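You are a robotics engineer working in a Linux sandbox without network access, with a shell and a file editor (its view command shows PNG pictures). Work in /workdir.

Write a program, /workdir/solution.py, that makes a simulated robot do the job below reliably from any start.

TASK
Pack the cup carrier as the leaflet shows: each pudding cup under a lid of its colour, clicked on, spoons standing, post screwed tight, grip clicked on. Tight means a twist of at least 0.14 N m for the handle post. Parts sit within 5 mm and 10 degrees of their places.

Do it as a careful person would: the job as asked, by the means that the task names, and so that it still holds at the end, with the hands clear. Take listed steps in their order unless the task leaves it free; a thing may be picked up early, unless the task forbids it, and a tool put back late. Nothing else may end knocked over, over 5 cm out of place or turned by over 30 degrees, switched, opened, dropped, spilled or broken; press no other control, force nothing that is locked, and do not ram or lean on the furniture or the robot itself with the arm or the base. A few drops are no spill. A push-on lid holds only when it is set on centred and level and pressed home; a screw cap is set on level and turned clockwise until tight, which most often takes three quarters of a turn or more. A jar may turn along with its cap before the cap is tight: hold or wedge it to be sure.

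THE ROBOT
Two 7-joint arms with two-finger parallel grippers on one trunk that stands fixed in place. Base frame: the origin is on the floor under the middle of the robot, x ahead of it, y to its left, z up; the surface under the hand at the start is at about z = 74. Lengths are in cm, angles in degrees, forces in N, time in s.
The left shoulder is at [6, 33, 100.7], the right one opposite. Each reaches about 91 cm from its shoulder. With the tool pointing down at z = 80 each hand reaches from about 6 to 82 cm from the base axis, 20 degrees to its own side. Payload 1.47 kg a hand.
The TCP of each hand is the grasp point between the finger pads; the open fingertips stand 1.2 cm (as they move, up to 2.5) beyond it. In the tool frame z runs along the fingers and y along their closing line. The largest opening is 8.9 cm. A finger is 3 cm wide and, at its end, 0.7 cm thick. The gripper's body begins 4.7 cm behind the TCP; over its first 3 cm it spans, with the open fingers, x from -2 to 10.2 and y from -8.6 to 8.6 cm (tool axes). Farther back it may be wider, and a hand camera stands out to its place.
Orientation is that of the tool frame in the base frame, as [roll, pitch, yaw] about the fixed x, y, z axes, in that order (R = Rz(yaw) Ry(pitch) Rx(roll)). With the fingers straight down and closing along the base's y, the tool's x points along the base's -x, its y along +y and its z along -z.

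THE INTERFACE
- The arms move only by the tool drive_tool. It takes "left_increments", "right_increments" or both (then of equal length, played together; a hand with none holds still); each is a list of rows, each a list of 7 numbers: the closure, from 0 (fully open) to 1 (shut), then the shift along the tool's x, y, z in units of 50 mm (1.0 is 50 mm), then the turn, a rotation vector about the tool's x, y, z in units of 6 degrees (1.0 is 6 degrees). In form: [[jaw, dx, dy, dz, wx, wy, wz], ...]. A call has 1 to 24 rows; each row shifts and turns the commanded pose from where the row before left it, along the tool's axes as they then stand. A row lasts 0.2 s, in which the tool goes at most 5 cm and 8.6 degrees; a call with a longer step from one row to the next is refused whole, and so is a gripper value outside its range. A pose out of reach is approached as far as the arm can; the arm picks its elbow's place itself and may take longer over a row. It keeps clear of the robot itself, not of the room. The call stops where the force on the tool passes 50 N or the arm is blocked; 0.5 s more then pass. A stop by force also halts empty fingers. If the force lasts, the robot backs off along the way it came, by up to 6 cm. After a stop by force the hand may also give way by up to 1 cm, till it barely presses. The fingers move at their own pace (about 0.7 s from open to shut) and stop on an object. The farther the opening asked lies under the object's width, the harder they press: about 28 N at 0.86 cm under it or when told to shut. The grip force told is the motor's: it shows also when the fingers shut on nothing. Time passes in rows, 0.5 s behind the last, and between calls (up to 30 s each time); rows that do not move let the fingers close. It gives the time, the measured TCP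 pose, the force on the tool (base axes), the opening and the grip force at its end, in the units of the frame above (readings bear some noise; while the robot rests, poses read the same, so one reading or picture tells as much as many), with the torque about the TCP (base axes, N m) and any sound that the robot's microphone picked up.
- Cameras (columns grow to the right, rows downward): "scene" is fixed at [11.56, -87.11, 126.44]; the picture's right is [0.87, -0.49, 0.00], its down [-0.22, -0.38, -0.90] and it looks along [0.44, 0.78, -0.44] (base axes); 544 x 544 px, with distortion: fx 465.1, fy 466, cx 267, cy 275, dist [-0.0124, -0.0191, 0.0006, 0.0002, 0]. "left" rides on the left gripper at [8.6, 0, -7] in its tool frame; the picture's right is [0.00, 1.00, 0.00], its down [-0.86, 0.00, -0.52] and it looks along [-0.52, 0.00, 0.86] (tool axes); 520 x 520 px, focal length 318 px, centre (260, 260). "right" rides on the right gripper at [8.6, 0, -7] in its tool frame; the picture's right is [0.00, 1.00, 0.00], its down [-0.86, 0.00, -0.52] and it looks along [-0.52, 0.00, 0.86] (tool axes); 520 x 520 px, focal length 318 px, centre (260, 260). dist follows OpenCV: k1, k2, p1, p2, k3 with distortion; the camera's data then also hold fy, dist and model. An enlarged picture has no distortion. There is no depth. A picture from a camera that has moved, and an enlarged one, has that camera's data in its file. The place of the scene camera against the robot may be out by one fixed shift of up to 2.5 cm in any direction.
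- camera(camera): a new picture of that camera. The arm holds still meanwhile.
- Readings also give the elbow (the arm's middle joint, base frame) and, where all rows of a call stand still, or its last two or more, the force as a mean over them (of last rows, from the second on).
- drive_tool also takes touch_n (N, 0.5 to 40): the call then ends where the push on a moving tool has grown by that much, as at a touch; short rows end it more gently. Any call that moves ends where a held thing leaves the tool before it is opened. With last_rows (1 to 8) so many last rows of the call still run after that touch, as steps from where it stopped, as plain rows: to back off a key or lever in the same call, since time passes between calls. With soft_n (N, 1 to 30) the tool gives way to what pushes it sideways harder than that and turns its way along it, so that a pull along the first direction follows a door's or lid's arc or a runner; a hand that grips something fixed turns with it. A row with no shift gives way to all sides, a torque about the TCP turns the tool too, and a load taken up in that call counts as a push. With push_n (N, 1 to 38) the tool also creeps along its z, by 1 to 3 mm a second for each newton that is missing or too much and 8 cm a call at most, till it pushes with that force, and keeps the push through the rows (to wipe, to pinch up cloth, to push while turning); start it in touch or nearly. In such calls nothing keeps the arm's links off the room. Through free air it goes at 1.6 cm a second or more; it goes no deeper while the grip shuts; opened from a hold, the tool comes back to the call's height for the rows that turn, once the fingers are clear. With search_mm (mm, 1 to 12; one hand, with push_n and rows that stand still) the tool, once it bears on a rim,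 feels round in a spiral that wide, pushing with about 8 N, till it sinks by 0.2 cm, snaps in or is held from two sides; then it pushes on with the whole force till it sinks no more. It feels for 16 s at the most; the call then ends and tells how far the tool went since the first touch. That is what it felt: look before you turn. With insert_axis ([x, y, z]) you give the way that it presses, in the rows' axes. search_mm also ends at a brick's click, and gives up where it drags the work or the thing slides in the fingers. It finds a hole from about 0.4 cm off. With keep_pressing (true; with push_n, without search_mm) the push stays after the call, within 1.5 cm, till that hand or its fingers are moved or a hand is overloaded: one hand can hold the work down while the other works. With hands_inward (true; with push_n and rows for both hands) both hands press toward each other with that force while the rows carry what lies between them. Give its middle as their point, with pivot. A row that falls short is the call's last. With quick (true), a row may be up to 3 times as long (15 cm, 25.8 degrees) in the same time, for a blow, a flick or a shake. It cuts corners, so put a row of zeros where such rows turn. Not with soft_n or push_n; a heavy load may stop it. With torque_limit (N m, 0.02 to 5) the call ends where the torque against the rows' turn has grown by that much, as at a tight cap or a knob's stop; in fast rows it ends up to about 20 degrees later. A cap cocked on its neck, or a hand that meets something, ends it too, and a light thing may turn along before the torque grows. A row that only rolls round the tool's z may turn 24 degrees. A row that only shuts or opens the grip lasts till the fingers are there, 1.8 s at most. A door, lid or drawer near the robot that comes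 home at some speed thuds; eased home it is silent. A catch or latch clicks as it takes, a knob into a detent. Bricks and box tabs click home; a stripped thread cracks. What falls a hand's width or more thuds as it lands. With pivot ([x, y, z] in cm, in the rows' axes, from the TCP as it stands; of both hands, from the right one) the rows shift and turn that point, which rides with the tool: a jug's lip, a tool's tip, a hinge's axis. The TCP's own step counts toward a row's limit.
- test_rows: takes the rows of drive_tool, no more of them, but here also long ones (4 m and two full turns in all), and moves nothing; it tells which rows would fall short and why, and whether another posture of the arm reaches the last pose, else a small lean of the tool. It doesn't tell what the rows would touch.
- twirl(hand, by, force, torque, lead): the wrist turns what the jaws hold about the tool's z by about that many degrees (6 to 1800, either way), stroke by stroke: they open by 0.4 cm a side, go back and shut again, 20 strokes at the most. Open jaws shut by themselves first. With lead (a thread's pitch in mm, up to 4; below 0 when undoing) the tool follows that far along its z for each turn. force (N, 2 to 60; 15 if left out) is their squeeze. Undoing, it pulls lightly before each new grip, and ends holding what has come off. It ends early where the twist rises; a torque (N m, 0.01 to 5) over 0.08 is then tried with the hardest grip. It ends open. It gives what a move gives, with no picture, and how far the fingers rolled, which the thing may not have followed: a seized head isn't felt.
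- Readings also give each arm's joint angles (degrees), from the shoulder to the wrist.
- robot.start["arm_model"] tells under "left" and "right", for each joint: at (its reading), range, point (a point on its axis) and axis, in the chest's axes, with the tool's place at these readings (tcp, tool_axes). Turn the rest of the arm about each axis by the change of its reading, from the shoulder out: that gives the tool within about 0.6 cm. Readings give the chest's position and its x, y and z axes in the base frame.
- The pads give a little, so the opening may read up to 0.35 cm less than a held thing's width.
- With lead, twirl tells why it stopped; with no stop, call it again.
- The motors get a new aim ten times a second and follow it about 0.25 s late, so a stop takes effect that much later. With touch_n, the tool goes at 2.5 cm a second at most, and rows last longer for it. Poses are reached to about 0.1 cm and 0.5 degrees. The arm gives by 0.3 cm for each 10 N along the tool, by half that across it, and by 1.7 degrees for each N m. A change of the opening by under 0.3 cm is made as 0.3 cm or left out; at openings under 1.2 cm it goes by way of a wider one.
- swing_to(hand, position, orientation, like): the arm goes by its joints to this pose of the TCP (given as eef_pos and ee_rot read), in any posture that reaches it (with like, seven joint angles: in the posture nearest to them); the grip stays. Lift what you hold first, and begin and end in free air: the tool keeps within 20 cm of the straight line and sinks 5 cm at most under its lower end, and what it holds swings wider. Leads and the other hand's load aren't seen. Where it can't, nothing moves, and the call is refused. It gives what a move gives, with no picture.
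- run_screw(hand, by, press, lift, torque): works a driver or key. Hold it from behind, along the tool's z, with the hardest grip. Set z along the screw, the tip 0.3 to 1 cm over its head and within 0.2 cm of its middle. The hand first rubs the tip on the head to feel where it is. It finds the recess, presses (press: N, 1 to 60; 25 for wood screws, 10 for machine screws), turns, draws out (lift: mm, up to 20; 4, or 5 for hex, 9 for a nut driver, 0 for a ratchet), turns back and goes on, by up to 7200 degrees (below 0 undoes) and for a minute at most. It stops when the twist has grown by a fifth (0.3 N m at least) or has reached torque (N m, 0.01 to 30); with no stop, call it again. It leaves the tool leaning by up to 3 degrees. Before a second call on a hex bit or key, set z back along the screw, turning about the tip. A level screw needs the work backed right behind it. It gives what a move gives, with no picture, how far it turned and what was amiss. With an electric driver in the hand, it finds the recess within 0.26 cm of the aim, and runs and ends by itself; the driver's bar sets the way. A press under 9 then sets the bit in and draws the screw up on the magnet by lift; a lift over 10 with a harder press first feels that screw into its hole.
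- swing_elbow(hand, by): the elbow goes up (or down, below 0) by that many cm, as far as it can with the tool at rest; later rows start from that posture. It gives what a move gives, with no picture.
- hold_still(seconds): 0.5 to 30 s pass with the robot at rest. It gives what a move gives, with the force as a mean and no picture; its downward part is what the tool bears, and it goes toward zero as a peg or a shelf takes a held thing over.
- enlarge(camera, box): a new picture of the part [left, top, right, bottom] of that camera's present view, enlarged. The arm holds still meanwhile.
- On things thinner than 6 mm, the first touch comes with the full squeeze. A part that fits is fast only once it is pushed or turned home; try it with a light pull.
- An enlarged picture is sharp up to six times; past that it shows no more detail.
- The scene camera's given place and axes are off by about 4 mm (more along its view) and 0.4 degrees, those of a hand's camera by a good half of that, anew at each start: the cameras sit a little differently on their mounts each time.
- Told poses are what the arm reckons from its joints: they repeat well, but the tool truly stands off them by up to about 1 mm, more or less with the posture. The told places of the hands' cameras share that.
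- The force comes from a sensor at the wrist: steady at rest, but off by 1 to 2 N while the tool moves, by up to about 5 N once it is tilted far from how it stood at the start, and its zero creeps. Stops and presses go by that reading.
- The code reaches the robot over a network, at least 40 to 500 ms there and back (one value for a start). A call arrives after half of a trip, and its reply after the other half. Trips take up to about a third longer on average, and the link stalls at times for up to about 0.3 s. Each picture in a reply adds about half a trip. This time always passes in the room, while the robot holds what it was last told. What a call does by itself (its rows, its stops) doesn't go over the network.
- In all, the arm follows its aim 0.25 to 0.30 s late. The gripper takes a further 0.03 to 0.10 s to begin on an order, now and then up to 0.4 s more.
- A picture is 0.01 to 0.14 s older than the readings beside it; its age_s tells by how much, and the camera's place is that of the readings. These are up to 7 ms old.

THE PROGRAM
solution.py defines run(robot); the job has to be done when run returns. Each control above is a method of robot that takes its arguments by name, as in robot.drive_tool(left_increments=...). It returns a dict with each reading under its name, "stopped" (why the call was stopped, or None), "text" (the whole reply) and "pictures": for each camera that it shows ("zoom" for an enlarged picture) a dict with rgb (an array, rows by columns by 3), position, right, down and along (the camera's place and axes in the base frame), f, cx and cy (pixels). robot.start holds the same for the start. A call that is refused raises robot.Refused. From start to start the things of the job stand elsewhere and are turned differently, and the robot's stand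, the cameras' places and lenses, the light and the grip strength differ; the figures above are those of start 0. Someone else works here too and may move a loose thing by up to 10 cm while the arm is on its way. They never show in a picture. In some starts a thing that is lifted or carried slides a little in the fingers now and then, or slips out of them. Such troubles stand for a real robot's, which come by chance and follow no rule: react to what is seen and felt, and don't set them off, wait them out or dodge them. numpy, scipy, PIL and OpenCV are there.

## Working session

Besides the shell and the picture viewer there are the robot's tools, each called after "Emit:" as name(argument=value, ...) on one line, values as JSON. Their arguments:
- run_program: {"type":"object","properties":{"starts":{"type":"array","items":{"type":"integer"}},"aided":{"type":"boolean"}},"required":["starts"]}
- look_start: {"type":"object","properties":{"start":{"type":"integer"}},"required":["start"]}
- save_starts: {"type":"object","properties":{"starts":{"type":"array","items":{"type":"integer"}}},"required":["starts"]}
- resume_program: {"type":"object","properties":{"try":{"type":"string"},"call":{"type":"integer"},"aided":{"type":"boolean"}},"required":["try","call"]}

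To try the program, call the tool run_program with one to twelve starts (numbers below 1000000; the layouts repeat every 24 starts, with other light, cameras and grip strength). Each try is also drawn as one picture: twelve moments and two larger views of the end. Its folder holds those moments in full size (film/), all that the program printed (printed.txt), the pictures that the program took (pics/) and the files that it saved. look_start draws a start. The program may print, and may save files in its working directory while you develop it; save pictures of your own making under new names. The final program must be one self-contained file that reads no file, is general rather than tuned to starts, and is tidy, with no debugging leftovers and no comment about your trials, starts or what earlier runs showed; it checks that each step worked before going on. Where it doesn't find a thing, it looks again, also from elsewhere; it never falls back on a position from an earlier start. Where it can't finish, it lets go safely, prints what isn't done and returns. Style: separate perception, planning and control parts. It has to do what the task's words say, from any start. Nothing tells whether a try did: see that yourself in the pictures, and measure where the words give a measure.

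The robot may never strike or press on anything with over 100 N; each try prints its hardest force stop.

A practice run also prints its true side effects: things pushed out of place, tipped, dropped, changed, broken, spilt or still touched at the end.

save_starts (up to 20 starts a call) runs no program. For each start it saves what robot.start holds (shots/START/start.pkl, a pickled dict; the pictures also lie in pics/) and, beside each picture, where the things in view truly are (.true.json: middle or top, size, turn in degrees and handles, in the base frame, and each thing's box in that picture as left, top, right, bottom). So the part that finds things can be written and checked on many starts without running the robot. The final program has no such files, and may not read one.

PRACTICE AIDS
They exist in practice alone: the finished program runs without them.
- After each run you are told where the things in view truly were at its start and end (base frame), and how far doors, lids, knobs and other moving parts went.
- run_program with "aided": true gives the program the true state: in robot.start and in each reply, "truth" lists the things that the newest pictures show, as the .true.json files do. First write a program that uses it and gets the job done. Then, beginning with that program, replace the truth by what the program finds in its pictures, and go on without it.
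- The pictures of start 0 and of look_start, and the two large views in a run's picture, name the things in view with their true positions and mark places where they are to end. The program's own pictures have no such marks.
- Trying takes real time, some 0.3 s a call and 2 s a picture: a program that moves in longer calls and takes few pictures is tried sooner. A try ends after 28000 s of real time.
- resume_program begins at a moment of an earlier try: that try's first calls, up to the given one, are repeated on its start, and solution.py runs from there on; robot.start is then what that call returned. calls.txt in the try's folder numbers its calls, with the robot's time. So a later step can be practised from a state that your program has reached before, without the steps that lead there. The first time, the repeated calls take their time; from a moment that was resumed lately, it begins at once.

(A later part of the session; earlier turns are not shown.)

```bash
cd /workdir/dev; sed -n 1,300p src/50_scene.py
```

```text
# ======================================================================================
# Perception: the scene
# ======================================================================================


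class Part:
    """One of the things to be packed."""

    def __init__(self, kind, colour, pose, standing):
        self.kind, self.colour, self.pose = kind, colour, pose
        self.standing = standing  # upright on something level
        self.score = 0.0  # how well the last pictures bore this pose out
        self.seat, self.stops = None, 0
        self.is_hemmed_in = False  # other parts are being taken out of its way
        self.label_votes, self.label_read = np.zeros(180), False

    def __str__(self):
        return f"{self.colour} {self.kind.name}" if self.colour in FLAVOURS else self.kind.name

    @property
    def shape(self):
        return self.kind.shape

    @property
    def middle(self):
        return self.pose(self.shape.middle)

    @property
    def model(self):
        sunk = self.standing and (self.kind is SPOONS or self.kind.name == "cup" and self.seat)
        return Model(self.shape, self.colour, self.kind.entry + 0.4 if sunk else -1.0)

    def spread(self, shift):
        """How far its pose may be off, along and about its own axes, if it may have shifted that much."""
        if self.standing:
            return shift, shift, 0.0, 0.0, 0.0, 10 * shift * (self.kind is GRIPS)
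        return shift, shift, shift, 12 * shift, 12 * shift, 12 * shift * (self.kind in (SPOONS, GRIPS))


class Seat:
    """The place of one part in the carrier's frame, perhaps on top of another seat."""

    def __init__(self, kind, at, colour=None, base=None, rise=0.0):
        self.kind, self.at, self.colour, self.base = kind, at, colour, base
        self.pose = upright((*at, PLATE_TOP + rise))
        self.part, self.tries = None, 0

    def __str__(self):
        return f"{self.colour + ' ' if self.colour else ''}{self.kind.name} at {self.at}"

    @property
    def is_filled(self):
        return bool(self.part or self.base and self.base.part and self.base.part.kind is LIDDED_CUPS)

    def takes(self, part):
        return not self.is_filled and part.kind.name == self.kind.name and self.colour in (None, part.colour)


def seats_for(pattern):
    """All seats, given the colour for each ring."""
    cups = [Seat(CUPS, at, colour) for at, colour in zip(RINGS, pattern)]
    lids = [Seat(LIDS, at, cup.colour, cup, LID_ON_CUP) for at, cup in zip(RINGS, cups)]
    post = Seat(POSTS, (0, 0))
    return cups + lids + [Seat(SPOONS, at) for at in SOCKETS] + [post, Seat(GRIPS, (0, 0), None, post, GRIP_ON_POST)]


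class Scene:
    """All that is known of the table."""

    def __init__(self, carrier):
        self.carrier = self.board = carrier
        self.board_low, self.board_high = np.append(-PLATE_HALF, -BOARD_THICKNESS), np.append(PLATE_HALF, 0.0)
        self.leaflet = None
        self.holders, self.rack = [], []
        self.parts, self.seats = [], []

    @property
    def board_level(self):
        return self.board.p[2]

    @property
    def table_level(self):
        return self.board.p[2] - BOARD_THICKNESS

    def move_carrier(self, pose):
        change, self.carrier = pose @ self.carrier.inverse(), pose
        for part in self.parts:
            if part.seat:
                part.pose = change @ part.pose

    def seat_pose(self, seat):
        pose = self.carrier @ seat.pose
        if seat.base and seat.base.part:
            return pose.moved(flat(seat.base.part.pose.p - pose.p))
        return pose

    def add(self, part):
        """Takes in a part that has been found; one that seems to hover or sink a little is set on its floor."""
        points = part.pose(part.shape.corners)
        lowest = points[points[:, 2].argmin()]
        sunk = (self.floor(lowest) or self.table_level) - lowest[2]
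        if not part.standing and abs(sunk) < 0.35:
            part.pose = part.pose.moved(sunk * Z)
        self.parts.append(part)

    def fill(self, seat, part):
        seat.part, part.seat = part, seat

    def unseat(self, part):
        if part.seat:
            part.seat.part = part.seat = None

    def forget(self, part):
        self.unseat(part)
        self.parts.remove(part)

    def join(self, lid):
        """Makes one part of a lid that is clicked on and its cup."""
        lid.seat.base.part.kind = LIDDED_CUPS
        self.forget(lid)

    def undone(self):
        return [seat for seat in self.seats if not seat.is_filled]

    def loose(self, kind=None):
        return [part for part in self.parts if (kind is None or part.kind is kind) and not part.seat]

    def strays(self):
        """The parts that have fallen on the carrier or against it, or are hemmed in."""
        def is_astray(part):
            pose = self.carrier.inverse() @ part.pose
            near = np.abs(pose(part.shape.middle)[:2]) < PLATE_HALF + (0.0 if part.standing else 4.0)
            return part.is_hemmed_in or near.all() and not any(
                seat.kind.name == part.kind.name and pose.tilt < 10 and np.linalg.norm(pose.p - seat.pose.p) < 0.8
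                for seat in self.seats)

        return list(filter(is_astray, self.loose()))

    def lacks(self, kind, colour=None):
        """Whether there are fewer such parts than seats for them."""
        kinds = [part.kind for part in self.parts if colour in (None, part.colour)]
        found = sum(other is kind or other is LIDDED_CUPS and kind.name in ("cup", "lid") for other in kinds)
        return found < sum(seat.kind is kind and colour in (None, seat.colour) for seat in self.seats)

    def is_complete(self):
        return not any(self.lacks(seat.kind, seat.colour) for seat in self.seats)

    def things(self, *but):
        """Every known thing but these parts, as (shape, pose)."""
        things = [(CARRIER, self.carrier)] + [(HOLDER, pose) for pose in self.holders]
        things += [(LEAFLET, self.leaflet)] if self.leaflet else []
        return things + [(part.shape, part.pose) for part in self.parts if part not in but]

    def is_blocked(self, pose, part):
        """Whether a loose part is in the way of a part in this pose."""
        trial = Part(part.kind, part.colour, pose, True)
        return any(contact(trial, other) > 0 for other in self.parts if other is not part and not other.seat)

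    def has_room_for(self, part):
        """Whether a part that seems to be seen could really be there."""
        points = part.pose(part.shape.corners)
        behind, across, _ = self.leaflet.inverse()(points).T
        if ((behind > 0.3) & (np.abs(across) < LEAFLET.corners[:, 1].max() - 0.5)).any():
            return False
        if part.standing and abs((self.floor(part.pose.p) or 0.0) - part.pose.p[2]) > 0.1:
            return False
        return points[:, 2].min() > self.table_level - 0.7 and all(
            contact(part, other) < 0.15 or lies_on(part, other) or lies_on(other, part) for other in self.parts)

    def inside_board(self, point):
        """How far inside the board's outline a point lies."""
        local = self.board.inverse()(point)
        return min((local - self.board_low)[:2].min(), (self.board_high - local)[:2].min())

    def is_on_table(self, point):
        """Whether a part could lie there: on the board, just before it, or beside or behind it."""
        return self.inside_board(point) > -22 and self.board.inverse()(point)[0] > self.board_low[0] - 4

    def floor(self, point):
        """The height at which a part would stand there, or None where it would tip off the board."""
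        if (np.abs(self.carrier.inverse()(point)[:2]) < PLATE_HALF).all():
            return self.board_level + PLATE_TOP
        inside = self.inside_board(point)
        return self.board_level if inside > -0.3 else self.table_level if inside < -1.9 else None


def find_carrier(scene, views):
    """The carrier's pose from views straight down, wherever it is in them; or None."""
    spots = np.array([view.on_level(view.centre, scene.board_level) for view in views])
    taken = [seat.at for seat in scene.seats if seat.part]
    model = carrier_model(taken)
    evidence, found = Evidence(model, views), []
    for guess in scan(model, views, [turn(yaw * Z) for yaw in range(-28, 29, 4)],
                      spots.min(0) - 16, spots.max(0) + 16, scene.board_level, 0.6, 2):
        pose = evidence.fit(guess, (1, 1, 0.05 if scene.seats else 1.5, 0, 0, 3), (5, 4, 3, 2))
        share, count = evidence.match(pose, 2.0)
        if share > (0.35 if taken else 0.5) and count > 0.45 * len(model.points):
            found.append((share, pose))
    return max(found, key=lambda pair: pair[0])[1] if found else None


def track_carrier(scene, views, held=None):
    """The carrier's pose as these views show it, or None if they show that it is not about where it was."""
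    evidence = Evidence(CARRIER_MODEL, views, scene.things(held)[1:])
    pose = evidence.fit(scene.carrier, (0.3, 0.3, 0.05, 0, 0, 1.0), (8, 5, 3, 2, 2))
    share, count = evidence.match(pose, 1.5)
    if count < 20:
        return scene.carrier
    return pose if share > 0.45 else None


def find_board(scene, views):
    """Sets the board's extent: on each side, the first long straight edge outside the carrier."""
    for axis, side in itertools.product((0, 1), (1, -1)):
        offsets = np.arange(PLATE_HALF[axis] + 1.5, (26.0, 56.0)[axis], 0.08)
        grid = np.zeros((len(offsets), 120, 3))
        grid[..., axis] = side * offsets[:, None]
        grid[..., 1 - axis] = np.linspace(-1, 1, 120) * (30.0, 12.0)[axis]
        slopes, counts = np.zeros((2, len(offsets), 120))
        for view in views:
            pixels = view.project(scene.board(grid))
            light = np.log(view.sample(view.channel("white"), pixels))
            slopes += np.abs(gaussian_filter1d(light, 1.5, axis=0, order=1)) * view.shows(pixels)
            counts += view.shows(pixels)
        strength = np.percentile(slopes / np.maximum(counts, 1), 35, axis=1)
        strength /= np.median(strength[strength > 0])
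        least = max(2.8, (0.05, 0.5)[axis] * strength.max())
        peaks = (strength >= maximum_filter(strength, 13)) & (strength >= min(least, strength.max()))
        (scene.board_high if side > 0 else scene.board_low)[axis] = side * offsets[peaks.argmax()]


def find_leaflet(scene, views):
    """The leaflet's pose, or None."""
    half = LEAFLET.corners[:, 1].max() * Y
    model = DrawnModel(LEAFLET, [straight_line(0.97 * half, -0.97 * half, -Z, 50),
                                 straight_line(half + Z, half + 12 * Z, Y, 30),
                                 straight_line(Z - half, 12 * Z - half, -Y, 30)])
    turns = [turn(yaw * Z) @ turn(LEAFLET_LEAN * Y) for yaw in range(-20, 21, 2)]
    evidence, centre = Evidence(model, views), scene.carrier.p
    poses = [evidence.fit(guess, (1.5, 1.5, 0.3, 0, 1.0, 3), (8, 5, 3, 2), pivot=guess.p)
             for guess in scan(model, views, turns, centre + (13, -22, 0), centre + (29, 22, 0),
                               scene.table_level + LEAFLET_FOOT, 0.8, 3)]
    best = max(poses, key=lambda pose: evidence.match(pose, 1.5)[0])
    return best if evidence.match(best, 1.5)[0] > 0.55 else None


def read_pattern(scene, views):
    """The colour for each ring as the leaflet's view from above shows it, or None."""
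    pattern, patch = [], lathe((0.3, 0), (0.55, 0), sides=12)[:, ::-1]
    for disc in LEAFLET_DISCS:
        votes = dict.fromkeys(FLAVOURS, 0)
        for view in views:
            pixels = view.project(scene.leaflet(disc + patch))
            if view.shows(pixels).all():
                red, green, blue = np.median(view.sample(view.rgb, pixels[None])[0], axis=0)
                hue = bearing((red - green, (red + green) / 2 - blue))
                if red > 1.2 * blue:
                    votes["pink" if hue < 33 else "brown" if hue < 57 else "yellow"] += 1
        pattern.append(max(votes, key=votes.get) if any(votes.values()) else None)
    return pattern if all(pattern) else None


def refine(part, evidence, shift, reaches):
    """Fits a part's pose to the views; gives how well they bear it out, from 0 to 1."""
    axes = upright(part.pose.p, part.pose.yaw).R if part.standing else part.pose.R
    part.pose = evidence.fit(part.pose, part.spread(shift), reaches, axes, part.pose.p if part.standing else None)
    part.score = evidence.score(part.pose)
    return part.score


def find_spoon_turn(spoon, evidence):
    """Turns a standing spoon about its stem if the views clearly show it so."""
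    def score(yaw):
        pose = evidence.fit(spoon.pose @ upright((0, 0, 0), yaw), (0.15, 0.15, 0, 1.5, 1.5, 0), (6, 4, 3, 2),
                            pivot=spoon.pose.p)
        return evidence.match(pose, 1.0)[0]

    unturned = score(0)
    if unturned < 0.7:
        best, yaw = max((score(yaw), yaw) for yaw in range(-85, 91, 5))
        if best > max(0.6, unturned + 0.25):
            spoon.pose = spoon.pose @ upright((0, 0, 0), yaw)


def track(scene, part, views, held=None):
    """Fits the place of a part, at its known height, to close views; tells whether it is there."""
    base = part.seat.base.part if part.seat and part.seat.base else None
    evidence = Evidence(part.model, views, scene.things(part, base, held))
    if part.kind is SPOONS and part.standing:
        evidence.others = ()
        find_spoon_turn(part, evidence)
        return evidence.colour_share(part.pose) > 0.2
    spread = (0.3, 0.3, 0.0, 0.0, 0.0, 3.0 * (part.kind is GRIPS or not part.standing))
    part.pose = evidence.fit(part.pose, spread, (14, 10, 7, 5, 3, 2))
    part.score = evidence.score(part.pose, coloured=0.15)
    return part.score > 0.4 or bool(part.colour) and evidence.rough_match(part.pose) > 0.65


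def locate_load(load, view):
    """The pose of a held part in the tool frame, as a picture of that hand shows it; None if it shows it nowhere."""
```

```bash
cd /workdir/dev; sed -n 300,570p src/50_scene.py
```

```text
    """The pose of a held part in the tool frame, as a picture of that hand shows it; None if it shows it nowhere."""
    evidence, tool = Evidence(Model(load.part.shape, load.part.colour), [view]), view.tool
    guess, pads = tool @ load.pose, tool((0, 0, fingertip(load.grasp.width) - 1))
    firm = evidence.fit(guess, (0.2, 0.2, 0.02, 0.3, 0.3, 0.5), (10, 7, 5, 3, 2, 2), tool.R, pads)
    options = [(evidence.match(firm, 1.5)[0] + (0.45 if load.part.kind is SPOONS else 0.12), firm)]
    if options[0][0] < 1.0:
        for drop, swung in itertools.product((0.0, 0.7, 1.4, 2.1), (0, -10, 10, -20, 20, -30, 30, -42, 42)):
            pose = evidence.fit(guess.moved(-drop * Z).turned(swung * tool.R[:, 1], pads),
                                (0.25, 0.2, 0.5, 0.3, 5.0, 0.5), (18, 14, 10, 7, 5, 3, 2, 2), tool.R, pads)
            share, count = evidence.match(pose, 1.5)
            options.append((share * min(1.0, count / 50) - 0.004 * guess.apart(pose)[1], pose))
    pose = max(options, key=lambda option: option[0])[1]
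    seen = evidence.match(pose, 1.5)[0] > (0.62 if load.part.kind is POSTS else 0.45)
    return tool.inverse() @ pose if seen else None


def best_cover(shape, turns, places, views, masks):
    """Of all these turns and places of a shape's bulk, the pose that lies most on the masks, and by how much."""
    points, bulk = shape.surface[::max(1, len(shape.surface) // 60)], shape.surface.mean(0)
    cloud = (places[:, None, None] + (points - bulk) @ turns.transpose(0, 2, 1)).reshape(-1, len(points), 3)
    cover = seen = 0.0
    for view, mask in zip(views, masks):
        pixels = view.project(cloud)
        cover, seen = cover + view.sample(mask, pixels).mean(1), seen + view.shows(pixels).mean(1)
    score = cover / (seen + 0.2)
    place, R = divmod(score.argmax(), len(turns))
    return Pose(places[place] - turns[R] @ bulk, turns[R]), score.max()


def resting_turns(kind):
    """The ways in which a part may lie, in groups of similar ones."""
    groups = []
    for rest in [np.eye(3)] + kind.rests:
        yaws = [[0.0]] if abs(rest[2, 2]) > 0.99 else np.arange(0, 360, 11.25).reshape(4, -1)
        groups += [[turn(yaw * Z) @ rest for yaw in quarter] for quarter in yaws]
    return groups


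def explain_blob(scene, colour, view, pixel, views):
    """The part that best accounts for a patch of colour, and how well; a standing one is tried first."""
    spot = view.on_level(pixel, scene.board_level + 3)
    views = [other for other in views if np.abs(other.project(spot) - other.centre).max() < 0.6 * other.size[0]]
    masks = [other.soft_mask(colour) for other in views]
    sight = Evidence(None, views, scene.things())
    best, kinds = (0.0, None), KINDS_OF_COLOUR[colour]
    if any(seat.tries for seat in scene.seats if seat.base) and scene.lacks(CUPS, colour) and scene.lacks(LIDS, colour):
        kinds += (LIDDED_CUPS,)
    for standing, kind in itertools.product((True, False), kinds):
        if not standing and best[0] > 0.96 and scene.inside_board(best[1].pose.p) > 1.5:
            break
        heights = scene.table_level + kind.shape.surface[:, 2].min() + np.arange(0.5, 11.0, 0.6)
        for turns in [[turn(scene.board.yaw * Z)]] if standing else resting_turns(kind):
            guess, cover = best_cover(kind.shape, np.array(turns),
                                      np.array([view.on_level(pixel, height) for height in heights]), views, masks)
            floor = scene.floor(guess.p)
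            if cover < 0.25 or standing and floor is None:
                continue
            if standing:
                bulk = kind.shape.surface[:, 2].mean() + (1.8 if kind is SPOONS else 0.0)
                guess = Pose(view.on_level(pixel, floor + bulk) - bulk * Z, guess.R)
            part = Part(kind, colour, guess, standing)
            sight.model = part.model
            share = refine(part, sight, 1.0, (10, 8, 6, 4, 3, 2))
            share += 0.07 if standing else -0.1 * (part.pose.tilt > 120)
            if share > best[0] and scene.has_room_for(part):
                best = (share, part)
    return best


def find_parts(scene, views, near=None):
    """Adds the coloured parts that these views show, anywhere or near a point, and that the scene doesn't hold."""
    known = [np.zeros(view.free.shape, bool) for view in views]

    def account_for(shape, pose):
        for image, view in zip(known, views):
            image |= cv2.dilate(view.silhouette(shape, pose).astype(np.uint8), np.ones((5, 5))) > 0

    for thing in scene.things()[1:]:
        account_for(*thing)
    for colour in KINDS_OF_COLOUR:
        tried = [~view.masks[colour] for view in views]
        while True:
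            blobs = []
            for i, view in enumerate(views):
                _, labels, stats, centres = cv2.connectedComponentsWithStats((~tried[i] & ~known[i]).astype(np.uint8))
                for label in np.flatnonzero(stats[1:, cv2.CC_STAT_AREA] > 60) + 1:
                    spot = view.on_level(centres[label], scene.board_level + 2)
                    area = stats[label, cv2.CC_STAT_AREA] * ((view.pose.p[2] - spot[2]) / view.f) ** 2
                    sought = scene.is_on_table(spot) if near is None else np.linalg.norm(spot - near) < 7
                    if (1.2 if colour == "teal" else 7.0) < area < 80 and sought:
                        off_centre = np.linalg.norm(centres[label] - view.centre) / view.f
                        blobs.append((off_centre - min(area, 15) / 15, i, labels == label, centres[label]))
            if not blobs:
                break
            _, i, blob, pixel = min(blobs, key=lambda item: item[0])
            tried[i] |= blob
            share, part = explain_blob(scene, colour, views[i], pixel, views)
            if share > 0.6:
                scene.add(part)
                account_for(part.shape, part.pose)
                if part.kind.name == "cup":
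                    read_label(scene, part, views)


def find_lids_on_cups(scene, views):
    """Adds the missing lids that lie on cups of their colour, where they make no patch of their own."""
    for cup in [part for part in scene.parts if part.kind is CUPS and part.seat]:
        if scene.lacks(LIDS, cup.colour):
            lid = Part(LIDS, cup.colour, cup.pose.moved((LID_ON_CUP + 0.3) * Z), False)
            bare = Evidence(cup.model, views, scene.things(cup)).score(cup.pose)
            score = refine(lid, Evidence(lid.model, views, scene.things(cup)), 0.4, (6, 4, 3, 2))
            if score > max(0.6, bare) and lies_on(lid, cup) and scene.has_room_for(lid):
                scene.add(lid)


def find_spoons_in_holders(scene, views):
    """Adds the missing spoons that stand in the rack or in the carrier, whichever way they face."""
    for holder in scene.rack + [scene.seat_pose(seat) for seat in scene.undone() if seat.kind is SPOONS]:
        spoon = Part(SPOONS, "teal", holder, True)
        if scene.lacks(SPOONS) and not scene.is_blocked(holder, spoon):
            if Evidence(spoon.model, views, scene.things()).colour_share(holder) > 0.35:
                scene.add(spoon)


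def lies_on(lid, cup):
    return lid.kind is LIDS and cup.kind is CUPS and cup.pose.inverse()(lid.middle)[2] > CUP.height


def contact(a, b):
    """The share of one part's surface that lies against another part."""
    if np.linalg.norm(a.middle - b.middle) > a.shape.radius + b.shape.radius:
        return 0.0
    return np.mean(cKDTree(a.pose(a.shape.surface)).query(b.pose(b.shape.surface))[0] < 0.45)


def sharp_spots(scene, views, count):
    """Where on the table the views show most sharp edges that nothing known accounts for."""
    low, cell = scene.board.p[:2] + scene.board_low[:2] + (0.5, -16), 0.5
    size = np.ceil(((scene.board_high - scene.board_low)[:2] + (16, 32)) / cell).astype(int)
    grid = np.dstack([*(low[:, None, None] + cell * np.indices(size)), np.full(size, scene.board_level + 1)])
    edges, seen = np.zeros((2, *size))
    corners = box_corners(scene.board_low[None], scene.board_high[None])[0]
    near_side = corners[:4].repeat(2, 0) * (1, 1.5, 1) - np.tile([[0, 0, 0], [5, 0, 0]], (4, 1))
    for view in views:
        known = sum(view.silhouette(*thing) for thing in scene.things()).astype(np.uint8)
        for side in (near_side, corners[[4, 5, 6, 7]], corners[[0, 1, 4, 5]], corners[[2, 3, 6, 7]]):
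            view.paint(known, scene.board(side), 1)
        light = np.log(view.channel("white") + 10)
        slopes = [np.hypot(*np.gradient(cv2.GaussianBlur(light, (0, 0), blur))) for blur in (1.0, 3.0)]
        sharp = np.clip(slopes[0] - 1.3 * slopes[1] - 0.005, 0, 0.04) * view.free
        sharp[cv2.dilate(known, np.ones((9, 9))) > 0] = 0
        pixels = view.project(grid)
        edges += view.sample(cv2.GaussianBlur(sharp, (0, 0), 2.0), pixels) * view.shows(pixels)
        seen += view.shows(pixels)
    heat = gaussian_filter(edges / (seen + 1), 2.0 / cell)
    peaks = np.argwhere(heat >= maximum_filter(heat, 13))
    return [grid[tuple(peak)] for peak in sorted(peaks, key=lambda peak: -heat[tuple(peak)])[:count]]


def colourless_at(scene, kind, views, rest, low, high, floor):
    """Candidates for the post or the grip resting in this way on this floor, between two corners."""
    model, standing = Model(kind.shape, None), rest[2, 2] > 0.99
    evidence = Evidence(model, views, scene.things())
    yaws = range(0, 360 if abs(rest[2, 2]) < 0.99 else 1 if kind is POSTS else 180, 12)
    height = floor - kind.shape.lowest(Pose(R=rest))
    for guess in scan(model, views, [turn(yaw * Z) @ rest for yaw in yaws], low, high, height,
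                      0.3 if len(yaws) == 1 else 0.4, 6 if len(yaws) == 1 else 2, 90):
        for stands in {standing, standing and kind is POSTS}:
            part = Part(kind, None, guess, stands)
            for shift in (0.4, 0.3):
                refine(part, evidence, shift, (4, 3, 2, 2))
            part.score = evidence.score(part.pose, 1.0, 100) + 0.05 * stands
            if scene.has_room_for(part):
                yield part


def find_colourless(scene, kind, views, near=None):
    """The post or the grip, standing or else lying, found by its edges; or None."""
    found = []
    if kind is POSTS and near is None:
        found += colourless_at(scene, kind, views, np.eye(3), *scene.board([scene.board_low, scene.board_high]),
                               scene.board_level)
    for spot in sharp_spots(scene, views, 6) if near is None else [near]:
        if any(part.score > (0.5 if kind is POSTS else 0.75) for part in found):
            break
        close = sorted(views, key=lambda view: np.linalg.norm(view.pose.inverse()(spot) * (2, 2, 1)))[:5]
        floors = {scene.floor(spot + shift) for shift in (2 * X, -2 * X, 2 * Y, -2 * Y)} - {None}
        reach = 1 + kind.shape.radius * 0.8
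        for rest, floor in itertools.product([np.eye(3)] + kind.rests, floors):
            found += colourless_at(scene, kind, close, rest, spot - reach, spot + reach, floor)
    best = max(found, key=lambda part: part.score, default=None)
    return best if best and best.score > 0.5 else None


def is_doubtful(scene, part):
    """Whether a part that was found from afar needs a closer look."""
    if part.kind in (POSTS, SPOONS) and part.standing:
        return False
    return not part.standing or part.score < 0.75 or scene.inside_board(part.pose.p) < 1.0


def add_colourless(scene, views, near=None):
    """Adds the post and the grip if they are missing and these views show them, anywhere or near a point."""
    for kind in filter(scene.lacks, (POSTS, GRIPS)):
        part = find_colourless(scene, kind, views, near)
        if part:
            scene.add(part)


def find_again(scene, part, views):
    """Puts in the place of a doubtful part whatever these views show there."""
    scene.forget(part)
    if part.colour:
        find_parts(scene, views, part.middle)
        find_lids_on_cups(scene, views)
    else:
        add_colourless(scene, views, part.middle)


def drop_missing(scene, views):
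    """Takes from the scene the parts that these views show to be gone."""
    covered = [seat.base.part for seat in scene.seats if seat.base and seat.part]
    for part in [part for part in scene.parts if part not in covered]:
        evidence = Evidence(part.model, views, scene.things(part, *covered))
        if evidence.match(part.pose)[1] < 40:
            continue
        if part.seat and part.colour:
            there = evidence.colour_share(part.pose) > 0.2
        else:
            trial = Part(part.kind, part.colour, part.pose, part.standing)
            there = refine(trial, evidence, 0.3, (5, 3, 2)) > (0.2 if part.kind is SPOONS else 0.4)
            there &= np.linalg.norm(trial.middle - part.middle) < 0.6
        if not there:
            scene.forget(part)


def update_parts(scene, views):
    drop_missing(scene, views)
    find_spoons_in_holders(scene, views)
    find_parts(scene, views)
    find_lids_on_cups(scene, views)
    add_colourless(scene, views)


def read_label(scene, cup, views):
    """Gathers where round a cup's wall its white label is; turns the cup's frame so that it is the front."""
    count, others = len(cup.label_votes), scene.things(cup)
    wall = cup.pose(lathe((2.24, 2.55), (2.28, 2.95), (2.32, 3.35), sides=count)).reshape(3, count, 3)
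    outward = lathe((1.0, -0.1), sides=count) @ cup.pose.R.T
    for view in views:
        sight = view.pose.p - wall
        distance = np.linalg.norm(sight, axis=2)
        facing = (sight * outward).sum(2) / distance
        pixels = view.project(wall)
        shown = view.shows(pixels) & (facing > 0.12) & (view.sample(view.depth(others), pixels) > distance)
        if shown.any():
            light = view.sample(view.rgb, pixels).mean(2)
            pale = np.clip((0.3 - view.sample(view.channel(cup.colour), pixels) / light) / 0.15, -1, 1)
            if cup.colour == "brown":  # what its glossy wall mirrors is pale too, but darker than the label
                pale = np.minimum(pale, np.clip((light - np.clip(95 - 80 * facing, 45, 78)) / 20, -0.5, 1))
            cup.label_votes += (pale * shown * (facing - 0.1) * (20 / distance) ** 3).mean(0)
    half = round(LABEL_HALF_WIDTH * count / 360)
    scores = sum(np.roll(cup.label_votes, k) for k in range(-half, half + 1))
    shift = int(gaussian_filter1d(scores, 2.0, mode="wrap").argmax()) - count // 2
    cup.pose = cup.pose @ upright((0, 0, 0), shift * 360 / count)
    cup.label_votes = np.roll(cup.label_votes, -shift)
    for view in views:
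        eye = cup.pose.inverse()(view.pose.p) - 3 * Z
        edge_on = abs(abs(bearing(-eye)) - LABEL_HALF_WIDTH) < 32
        cup.label_read |= bool(edge_on and angle_between(eye, Z) > 23 and np.linalg.norm(eye) < 30)
```

```bash
cd /workdir/dev; cat src/60_space.py src/61_moves.py
```

```text
# ======================================================================================
# Planning: free space, routes and viewpoints
# ======================================================================================


class Load(namedtuple("Load", "part pose grasp")):
    """A part in the fingers, with its pose in the tool frame."""

    @property
    def points(self):
        surface = self.part.shape.surface
        return self.pose(surface[::1 + len(surface) // 150])


@lru_cache(maxsize=None)
def padded_hand(opening):
    """Boxes of the fingers and of the rest of the hand, the larger for being less exactly known."""
    low, high = hand_boxes(opening)
    padding = np.array([0.0] * 4 + [0.2] * 4 + [0.5] * 5)[:, None]
    low, high = low - padding, high + padding
    return [(low[:8], high[:8]), (low[8:], high[8:])], box_corners(low, high).reshape(-1, 3)


class Obstacles:
    """The scene, but for some parts, as a cloud of points over the board and the table."""

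    FAR = 2.0  # larger gaps are not told apart

    def __init__(self, scene, *but):
        self.scene = scene
        corners = box_corners(scene.board_low[None], scene.board_high[None])[0][[1, 3, 7, 5]] - 0.15 * Z
        rim = np.concatenate([np.linspace(a, b, 160) for a, b in zip(corners, np.roll(corners, 1, 0))])
        self.points = np.concatenate([scene.board(rim)] + [pose(shape.surface) for shape, pose in scene.things(*but)])
        self.tree = cKDTree(self.points)

    def headroom(self, points):
        """How high the lowest of some points is over the board or the table."""
        scene = self.scene
        local = scene.board.inverse()(points)
        over_board = ((local > scene.board_low - 0.2) & (local < scene.board_high + 0.2))[:, :2].all(1)
        return (local[:, 2] + np.where(over_board, 0.0, BOARD_THICKNESS)).min()

    def gap(self, points):
        return min(self.FAR, self.tree.query(points, distance_upper_bound=self.FAR)[0].min())

    def room(self, tool, opening, load=None):
        """The gap between the hand, with its load, and the nearest thing."""
        groups, corners = padded_hand(round(opening, 1))
        if self.headroom(tool(corners)) < 0.05:
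            return -1.0
        room = self.gap(tool(load.points)) if load else self.FAR
        local = (self.points - tool.p) @ tool.R
        for low, high in groups:
            near = within(local, low.min(0) - self.FAR, high.max(0) + self.FAR)
            if len(near):
                room = min(room, box_distance(near, low, high).min())
        return room

    def clears(self, tool, load):
        """Whether a load would stay off everything even if it had slid down in the fingers."""
        return load is None or all(self.gap(tool(load.points) - drop * Z) > 0.4 for drop in (1.1, 2.2))

    def hides(self, eye, point, spare):
        """Whether something stands on a line of sight, leaving aside its last stretch."""
        line = np.linspace(point + spare * unit(eye - point), eye, 30)
        return self.gap(line) < 0.8


def plan_route(arm, obstacles, start, roll, goal, opening, load):
    """Legs of poses that lead the hand to a goal, up and over whatever is in the way; None if there are none."""
    ends = [(end.p, min(obstacles.room(end, opening, load) - 0.25, 1.2)) for end in (start, goal)]
    outline_points = np.concatenate([padded_hand(round(opening, 1))[1]] + ([load.points] if load else []))

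    def raised(tool, level):
        return tool.moved(max(0.0, level - tool(outline_points)[:, 2].min()) * Z)

    def is_clear(leg, roomy):
        for tool in leg:
            wanted = min([roomy] + [room + 0.15 * max(0.0, np.linalg.norm(tool.p - p) - 3) for p, room in ends])
            if obstacles.room(tool, opening, load) < wanted:
                return False
        return True

    if start.apart(goal)[0] < 9 and start.apart(goal)[1] < 20 and is_clear(arm.sweep(start, goal, roll=roll), 1.2):
        return [arm.sweep(start, goal, roll=roll)]
    close_shave = None
    for height, bulge in sorted(itertools.product((3, 5.5, *range(8, 36, 3)), (0, 8, 16)), key=sum):
        a, b = (raised(end, obstacles.scene.board_level + height) for end in (start, goal))
        across = arm.sweep(a, b, roll=roll)
        across = [tool.moved(-bulge * math.sin(math.pi * (i + 1) / len(across)) * X) for i, tool in enumerate(across)]
        up, across, down = ([arm.pulled_in(tool) for tool in leg]
                            for leg in (arm.sweep(start, a), across, arm.sweep(b, goal)))
        if is_clear(across, 1.2) and is_clear(up + down, 0.1):
            if all(obstacles.clears(tool, load) for tool in across):
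                return [up, across, down]
            close_shave = close_shave or [up, across, down]
    return close_shave


def count_failures(shunned, hand, tool):
    """How often a hand has failed at about this pose."""
    return sum(other is hand and np.less(tool.apart(pose), (3, 25)).all() for other, pose in shunned)


def plan_viewpoint(hands, obstacles, point, directions, distance, shunned):
    """A hand and a tool pose from which its camera sees a point, from about one of these directions; or None."""
    options = []
    for (rank, hand), heading, lean, dip, farther in itertools.product(
            enumerate(hands), ANY_TURN, (-75, -60, -45, -31, -15, 0, 12, 24), (-0.35, -0.1, 0.15), (0, 4, 8)):
        tool = hand.camera.aimed(point, heading, lean, distance + farther, dip)
        eye = tool(hand.camera.mount.p)
        options.append((min(angle_between(eye - point, direction) for direction in directions) / 6 + 1.2 * rank
                        + 0.15 * farther + abs(dip + 0.1) + max(0, -lean - 31, lean) / 30, hand, tool, eye))
    best = (math.inf, None)
    for cost, hand, tool, eye in sorted(options, key=lambda option: option[0]):
        if cost >= best[0]:
            break
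        cost += hand.arm.strain(tool)
        if cost < best[0] and obstacles.room(tool, MAX_OPENING) > 1.5:
            cost += 4 * obstacles.hides(eye, point, 3.5) + 8 * count_failures(shunned, hand, tool)
            best = min(best, (cost, (hand, tool)), key=lambda pair: pair[0])
    return best[1]


def plan_sighting(hand, obstacles, tool, mark):
    """A pose near a tool pose from which the camera shows a mark beside the load; or None."""
    load = hand.load
    shows = hand.camera.field(load.grasp.width, load.part.shape, load.pose)
    heading = heading_and_lean(tool)[0]
    options = []
    for rise, aside, side in itertools.product((0, 2, 4, 7, 10), (0, 2.5, 5, 7.5), range(0, 360, 45)):
        if aside or not side:
            pose = tool.moved(rise * Z + aside * toward(heading + side))
            cost = 0.04 * (rise + aside) + 0.3 * (not obstacles.clears(pose, load))
            options.append((cost - shows(pose.inverse()(mark)).mean(), pose))
    for _, pose in sorted(options, key=lambda option: option[0]):
        if hand.arm.strain(pose) < math.inf and obstacles.room(pose, load.grasp.width, load) > 0.7:
            return pose
    return None
# ======================================================================================
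# Planning: grasps and moves
# ======================================================================================

Goal = namedtuple("Goal", "pose seat entry cost")  # a pose for a part; without a seat, a stop on its way
Move = namedtuple("Move", "part hand grasp goal")
Slide = namedtuple("Slide", "part hand tool shift")  # with shut fingers on top of the part


class Grasp(namedtuple("Grasp", "hold width opening cost height")):
    """A way to take a part; hold is the tool's pose in the part's frame."""

    def standoff(self, shape):
        """How far back along the fingers their tips are clear of the part."""
        local = self.hold.inverse()(shape.surface)
        return fingertip(self.opening) - local[np.abs(local[:, 0]) < 2.5, 2].min() + 1.3

    def play(self, shape):
        """How much room the open hand leaves the part; none if the closed hand would run into it."""
        local = self.hold.inverse()(shape.surface)
        if box_distance(local, *hand_boxes(self.width)).min() < -0.1:
            return 0.0
        return box_distance(local, *hand_boxes(self.opening)).min() + 0.5


def backed(tool, distance):
    return tool.moved(-distance * tool.axis)


def lean_cost(rise):
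    """What it costs to work with fingers whose direction has this upward part."""
    lean = np.degrees(np.arccos(np.clip(-rise, -1, 1)))
    return np.minimum(lean / 25, (lean / 25) ** 2) + lean / 100 + np.where(rise > 0.05, math.inf, 0.0)


def grasps_of(kind, pose, cramped):
    """Every grasp of a part that comes more or less from above; cramped ones leave the fingers hardly any play."""
    grasps = []
    plays = [(0.5, shift, 2.0) for shift in (0.0, 0.3, -0.3)] if cramped else [(1.7, 0.0, 0.0), (0.9, 0.0, 1.0)]
    for pinch in kind.pinches:
        if pinch.bites is TIP_BITES and pose.tilt < 20:
            continue
        spin = 0.0
        if pinch.sides is ANY_TURN or pinch.bites is TIP_BITES:
            spin = bearing(pose.R.T @ Z) if 10 < pose.tilt < 170 else 0.0 if pose.tilt > 90 else -pose.yaw
        for side, tilt in itertools.product(pinch.sides, range(-180, 180, 6)):
            R = turn((side + spin) * Z) @ turn(tilt * Y) @ POINTING_DOWN
            _, closing, fingers = (pose.R @ R).T
            if fingers[2] > -0.35 or abs(closing[2]) > 0.55:
                continue
            for (depth, offset, cost), (play, shift, tightness) in itertools.product(pinch.bites, plays):
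                if abs(offset + shift) <= 1.2:
                    hold = Pose(pinch.height * Z - R @ (offset + shift, 0.0, fingertip(pinch.width) - depth), R)
                    opening = min(MAX_OPENING, max(pinch.width, 1.5) + play)
                    cost += tightness + 2 * abs(closing[2])
                    grasps.append(Grasp(hold, pinch.width, opening, cost, pinch.height))
    return grasps


def comes_to_rest(scene, kind, pose):
    """The pose that a part takes when it is let go of in this one."""
    if kind is LIDS and 1 <= pose.tilt < 65:
        return upright(flat(pose.p) + scene.board_level * Z)
    return pose


def tilted(pose, tilt):
    """A pose's turn, changed as little as it takes to have this tilt."""
    hinge = unit(cross(Z, pose.axis)) if 1 < pose.tilt < 179 else pose.R[:, 1]
    return turn((tilt - pose.tilt) * hinge) @ pose.R


class MovePlanner:
    """Finds how to get one part to a seat: at once, or by way of stops where it is taken anew."""

    GAIN = 0.25  # a move has to be that much easier to be worth searching on for

    def __init__(self, scene, hands, part, shunned, seats=(), without=(), cramped=False):
        self.scene, self.hands, self.part, self.shunned = scene, hands, part, shunned
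        self.seats, self.cramped = seats, cramped
        self.obstacles = Obstacles(scene, part, *without)
        self.costs, self.outlooks = {}, {}

    def station_cost(self, hand, grasp, pose, lift):
        """What it costs to close or open the fingers on the part in this pose, and to lift or lower it there."""
        tool = pose @ grasp.hold
        key = (hand, grasp.opening, lift, *np.round(tool.p, 1), *np.round(tool.R[:, ::2].ravel(), 2))
        if key not in self.costs:
            self.costs[key] = self.assess(hand, grasp, tool, lift)
        return self.costs[key]

    def assess(self, hand, grasp, tool, lift):
        arm, obstacles, shape = hand.arm, self.obstacles, self.part.shape
        least = 0.02 if self.cramped else 0.18
        if arm.strain(tool) == math.inf or obstacles.room(tool, grasp.width) < least:
            return math.inf
        standoff = grasp.standoff(shape)
        clear, lifted = backed(tool, standoff), tool.moved(lift * Z)
        cost = max(arm.strain(pose) for pose in (tool, clear, lifted))
        if cost == math.inf:
            return cost
        room = obstacles.FAR if hand.load else grasp.play(shape)
        if room < 0.7:
            return math.inf
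        for pose, opening in ((tool, grasp.opening), (backed(tool, standoff / 2), grasp.opening),
                              (clear, grasp.opening), (tool.moved(lift / 2 * Z), grasp.width), (lifted, grasp.width)):
            room = min(room, obstacles.room(pose, opening))
            if room < least:
                return math.inf
        return cost + (6 if self.cramped else 2) * max(0.0, 0.9 - room) + 2.5 * count_failures(self.shunned, hand, tool)

    def estimator(self, goals):
        """A function that tells for a grasp the least that each of these goals can cost."""
        ups = np.array([goal.pose.R[2] for goal in goals])
        heights = np.array([goal.pose.p[2] for goal in goals]) - self.scene.board_level
        costs = np.array([goal.cost for goal in goals])

        def estimates(grasp):
            lowest = heights + (ups @ grasp.hold(padded_hand(round(grasp.width, 1))[1]).T).min(1)
            return np.where(lowest > 0.04, costs + lean_cost(ups @ grasp.hold.axis), math.inf)

        return estimates

    def best_goal(self, hand, grasp, goals, estimates, limit, leads_on=lambda goal: True):
        """The goal that costs least with this grasp, if less than the limit, and that cost."""
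        best = None
        for i in np.argsort(estimates, kind="stable"):
            if estimates[i] >= limit - self.GAIN * bool(best):
                break
            goal = goals[i]
            if goal.seat and self.part.kind is POSTS and angle_between(grasp.hold.axis, -Z) > 3:
                continue
            cost = estimates[i] + self.station_cost(hand, grasp, goal.pose, goal.entry + 1.5)
            if cost < limit and leads_on(goal):
                best, limit = goal, cost
        return best, limit

    def best_move(self, pose, goals, limit, leads_on=lambda goal: True):
        """The easiest move from a pose to one of the goals, or None."""
        if not goals:
            return None
        best, lift, estimates = None, self.part.kind.entry + 1.5, self.estimator(goals)
        options = [(grasp.cost + lean_cost(pose.R[2] @ grasp.hold.axis), grasp)
                   for grasp in grasps_of(self.part.kind, pose, self.cramped)]
        options = [(cost + estimates(grasp).min(), cost, grasp) for cost, grasp in options if cost < limit]
        for least, cost, grasp in sorted(options, key=lambda option: option[0]):
            if least >= limit:
                break
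            for rank, hand in enumerate(self.hands):
                picking = cost + 0.2 * rank + self.station_cost(hand, grasp, pose, lift)
                if picking + least - cost < limit:
                    goal, placing = self.best_goal(hand, grasp, goals, estimates(grasp), limit - picking, leads_on)
                    if goal:
                        best, limit = Move(self.part, hand, grasp, goal), picking + placing - self.GAIN
        return best

    def seat_goals(self):
        """The poses in which the part would fill a seat that is free."""
        scene, part = self.scene, self.part
        return [Goal(scene.seat_pose(seat) @ upright((0, 0, 0), yaw), seat, part.kind.entry, 0.0)
                for seat in self.seats if seat.takes(part) and not scene.is_blocked(scene.seat_pose(seat), part)
                for yaw in part.kind.turns]

    def free_spots(self, radius, count=10):
        """Places on the board with room around them, and what each costs."""
        scene = self.scene
        xs, ys = (np.arange(scene.board_low[i] + radius, scene.board_high[i] - radius, 1.5) for i in (0, 1))
        spots = scene.board(np.array([(x, y, 0.0) for x in xs for y in ys]))
        tall = self.obstacles.points[self.obstacles.points[:, 2] > scene.board_level + 0.3]
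        room = cKDTree(tall[:, :2]).query(spots[:, :2])[0] - radius
        costs = 0.25 * np.maximum(0, 5 - room) + np.abs(spots[:, 1]) / 80
        costs += 0.1 * np.maximum(0, scene.board(scene.board_low)[0] + 8 - spots[:, 0])
        chosen = []
        for i in np.argsort(costs):
            if room[i] > 1.0 and len(chosen) < count and all(np.linalg.norm(spots[i] - p) > 6 for p, _ in chosen):
                chosen.append((spots[i], costs[i]))
        return chosen

    def standing_stops(self):
        scene, part = self.scene, self.part
        if part.kind is not SPOONS:
            return [Goal(upright(spot, yaw), None, 0.0, cost)
                    for spot, cost in self.free_spots(2.8) for yaw in range(0, 360, 30)]
        holders = scene.rack + [scene.seat_pose(seat) for seat in scene.undone() if seat.takes(part) and self.seats]
        return [Goal(upright(holder.p, yaw), None, part.kind.entry, 0.0)
                for holder in holders if not scene.is_blocked(holder, part) for yaw in range(0, 360, 30)]

    def lying_stops(self, pose):
        """Stops on the board at which the part lies, or from which it tips over the right way up."""
        kind, shape, stops = self.part.kind, self.part.shape, []
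        rests = [(tilted(pose, Pose(R=kind.rests[0]).tilt), rise) for rise in (0.0, 0.7, 1.4)]
        if kind is LIDS:
            rests = [(tilted(pose, min(pose.tilt, 62)), rise) for rise in ((0, 2, 4.5) if pose.tilt > 65 else (0,))]
        if pose.tilt > 150:
            rests.append((tilted(pose, 180), 0.0))
        for (spot, cost), (rest, rise), yaw in itertools.product(self.free_spots(shape.radius), rests,
                                                                 range(0, 360, 30)):
            stop = Pose((0, 0, 0), turn(yaw * Z) @ rest)
            stop = stop.moved(spot - flat(stop(shape.middle)) + (rise - shape.lowest(stop)) * Z)
            stops.append(Goal(stop, None, 0.0, cost + 0.5 + rise))
        return stops

    def plan(self, pose, stops, limit):
        """The first move of a way to a seat with so many stops, or None."""
        if stops == 0:
            return self.best_move(pose, self.seat_goals(), limit)
        goals = self.standing_stops()
        if pose.tilt > 10 and (stops > 1 or self.part.kind is LIDS):
            goals += self.lying_stops(pose)
        budget = iter(range(12))

        def leads_on(goal):
            key = (stops, limit, *np.round(goal.pose.p), *np.round(goal.pose.axis, 1), round(goal.pose.yaw))
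            if key not in self.outlooks and next(budget, None) is not None:
                rest = comes_to_rest(self.scene, self.part.kind, goal.pose)
                self.outlooks[key] = self.plan(rest, stops - 1, limit) is not None
            return self.outlooks.get(key, False)

        return self.best_move(pose, goals, limit, leads_on)

    def way_out(self, pose, keep_off=None):
        """The easiest move from a pose to any stop, well away from a point if one is given; or None."""
        goals = self.standing_stops()
        if pose.tilt > 10 or self.part.kind is SPOONS:
            goals += self.lying_stops(pose)
        goals = [goal for goal in goals if keep_off is None or np.linalg.norm(flat(goal.pose.p - keep_off)) > 14]
        return self.best_move(pose, goals, 25.0)


EFFORTS = ((0, 2.5), (0, 5.0), (1, 5.0), (0, 9.0), (1, 9.0), (2, 9.0), (0, 14.0), (1, 14.0), (2, 14.0))  # stops, cost
MOST_STOPS = 5  # for one part


def plan_to_seat(scene, hands, parts, seats, shunned, efforts):
    """The first move of the easiest way for one of these parts to one of these seats, or None."""
    planners = [MovePlanner(scene, hands, part, shunned, seats) for part in parts
                if any(seat.takes(part) for seat in seats)]
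    for (stops, limit), planner in itertools.product(efforts, planners):
        made = planner.part.stops
        if made + stops <= MOST_STOPS:
            move = planner.plan(planner.part.pose, stops, limit if stops else limit + 1.5 * made)
            if move:
                return move
    return None


def plan_slide(planner):
    """How to slide a part to where it can be taken, or None."""
    scene, part, obstacles = planner.scene, planner.part, planner.obstacles
    surface = part.pose(part.shape.surface)
    spot = part.pose(SPOON_BOWL * Z) if part.kind is SPOONS else part.middle
    top = flat(spot) + surface[np.linalg.norm((surface - spot)[:, :2], axis=1) < 1.2, 2].max() * Z
    floor = scene.floor(spot)
    if floor is None or surface[:, 2].min() > floor + 0.4 or part.standing and part.kind is not LIDS:
        return None
    tall = cKDTree(obstacles.points[obstacles.points[:, 2] > floor + 0.3])
    least = min(0.3, tall.query(surface)[0].min() - 0.05)
    shifts = [length * toward(direction) for length in (3, 6) for direction in range(0, 360, 30)]
    shifts = [shift for shift in shifts if scene.floor(spot + shift) == floor and scene.is_on_table(spot + 1.5 * shift)
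              and all(tall.query(surface + t * shift)[0].min() > least for t in np.linspace(0.1, 1, 10))]
    for shift in sorted(shifts, key=lambda shift: -np.minimum(tall.query(surface + shift)[0], 6).mean())[:6]:
        press = plan_press(planner.hands, obstacles, top + 0.3 * unit(shift), shift)
        if press and not count_failures(planner.shunned, *press) and planner.way_out(part.pose.moved(shift)):
            return Slide(part, *press, shift)
    return None


def plan_clearing(scene, hands, part, shunned, cramped):
    """A move that takes away one of the neighbours that keep a part from being taken, or None."""
    def is_free_without(others):
        planner = MovePlanner(scene, hands, part, shunned, (), others, cramped)
        return bool(planner.way_out(part.pose) or not cramped and plan_slide(planner))

    footprint = cKDTree(part.pose(part.shape.surface)[:, :2])
    gaps = {other: footprint.query(other.pose(other.shape.surface)[:, :2])[0].min() for other in scene.parts
            if other is not part and (other.colour or not other.seat)}
    blockers = sorted((other for other in gaps if gaps[other] < 10), key=gaps.get, reverse=True)
    if not blockers or not is_free_without(blockers):
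        return None
    for other in list(blockers):
        if len(blockers) > 1 and is_free_without([blocker for blocker in blockers if blocker is not other]):
            blockers.remove(other)
    for blocker in blockers[::-1]:
        move = MovePlanner(scene, hands, blocker, shunned).way_out(blocker.pose, part.middle)
        if move:
            part.is_hemmed_in = True
            return move
    return None


def plan_rescue(scene, hands, part, shunned):
    """A move or slide that gets a part out of an awkward place or makes room for that, or None."""
    planner = MovePlanner(scene, hands, part, shunned)
    return (planner.way_out(part.pose) or plan_slide(planner)
            or plan_clearing(scene, hands, part, shunned, False)
            or MovePlanner(scene, hands, part, shunned, cramped=True).way_out(part.pose)
            or plan_clearing(scene, hands, part, shunned, True))


def plan_move(scene, hands, shunned):
    """The next move for the first step that is not done, or None; what has fallen on the carrier goes first."""
    seats = [seat for seat in scene.undone() if seat.kind is scene.undone()[0].kind]
    parts = scene.strays() or [part for part in scene.loose() if any(seat.takes(part) for seat in seats)]
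    parts.sort(key=lambda part: (not part.standing, part.middle[1]))
    move = None
    if seats[0].kind is SPOONS:
        move = plan_to_seat(scene, hands, [part for part in parts if part.standing], seats[:1], shunned, EFFORTS[:3])
    move = move or plan_to_seat(scene, hands, parts, seats, shunned, EFFORTS[:4] if scene.strays() else EFFORTS)
    for part in parts:
        if part.stops < MOST_STOPS:
            move = move or plan_rescue(scene, hands, part, shunned)
    return move


def plan_put_down(scene, hand, shunned):
    """A goal on the board at which a hand can be rid of its load, or None."""
    part, held, grasp = hand.load
    planner = MovePlanner(scene, [hand], part, shunned)
    goals = [] if part.kind is SPOONS else planner.standing_stops()
    goals += [goal._replace(cost=goal.cost + 3) for goal in planner.lying_stops(hand.pose @ held)]
    goals += [Goal(upright(spot, yaw), None, 0.0, cost + 12) for spot, cost in planner.free_spots(6.0)
              for yaw in range(0, 360, 30)]
    goals = [goal._replace(pose=goal.pose.moved(rise * Z), cost=goal.cost + 3 * rise)
             for goal in goals for rise in (0.0, 0.4, 1.0)]
    grasp = grasp._replace(hold=held.inverse())
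    return planner.best_goal(hand, grasp, goals, planner.estimator(goals)(grasp), 50.0)[0] if goals else None


def plan_press(hands, obstacles, point, shift=0 * X):
    """A hand and a tool pose in which its shut fingers stand on a point and can go on by a shift, or None."""
    options = []
    for (rank, hand), heading, lean in itertools.product(enumerate(hands), ANY_TURN, (0, -8, -16, -28)):
        tool = backed(tool_pose(point, heading, lean * Y), fingertip(0.0))
        way = [tool.moved(step) for step in (3 * Z, 0 * Z, shift / 2, shift)]
        strain = max(hand.arm.strain(pose) for pose in way)
        if strain < math.inf:
            room = min(obstacles.room(pose, 0.0) for pose in way)
            if room > 0.1:
                options.append((strain + 0.7 * rank - lean / 6 + 2 * max(0.0, 0.7 - room), hand, tool))
    return min(options, key=lambda option: option[0])[1:] if options else None
```

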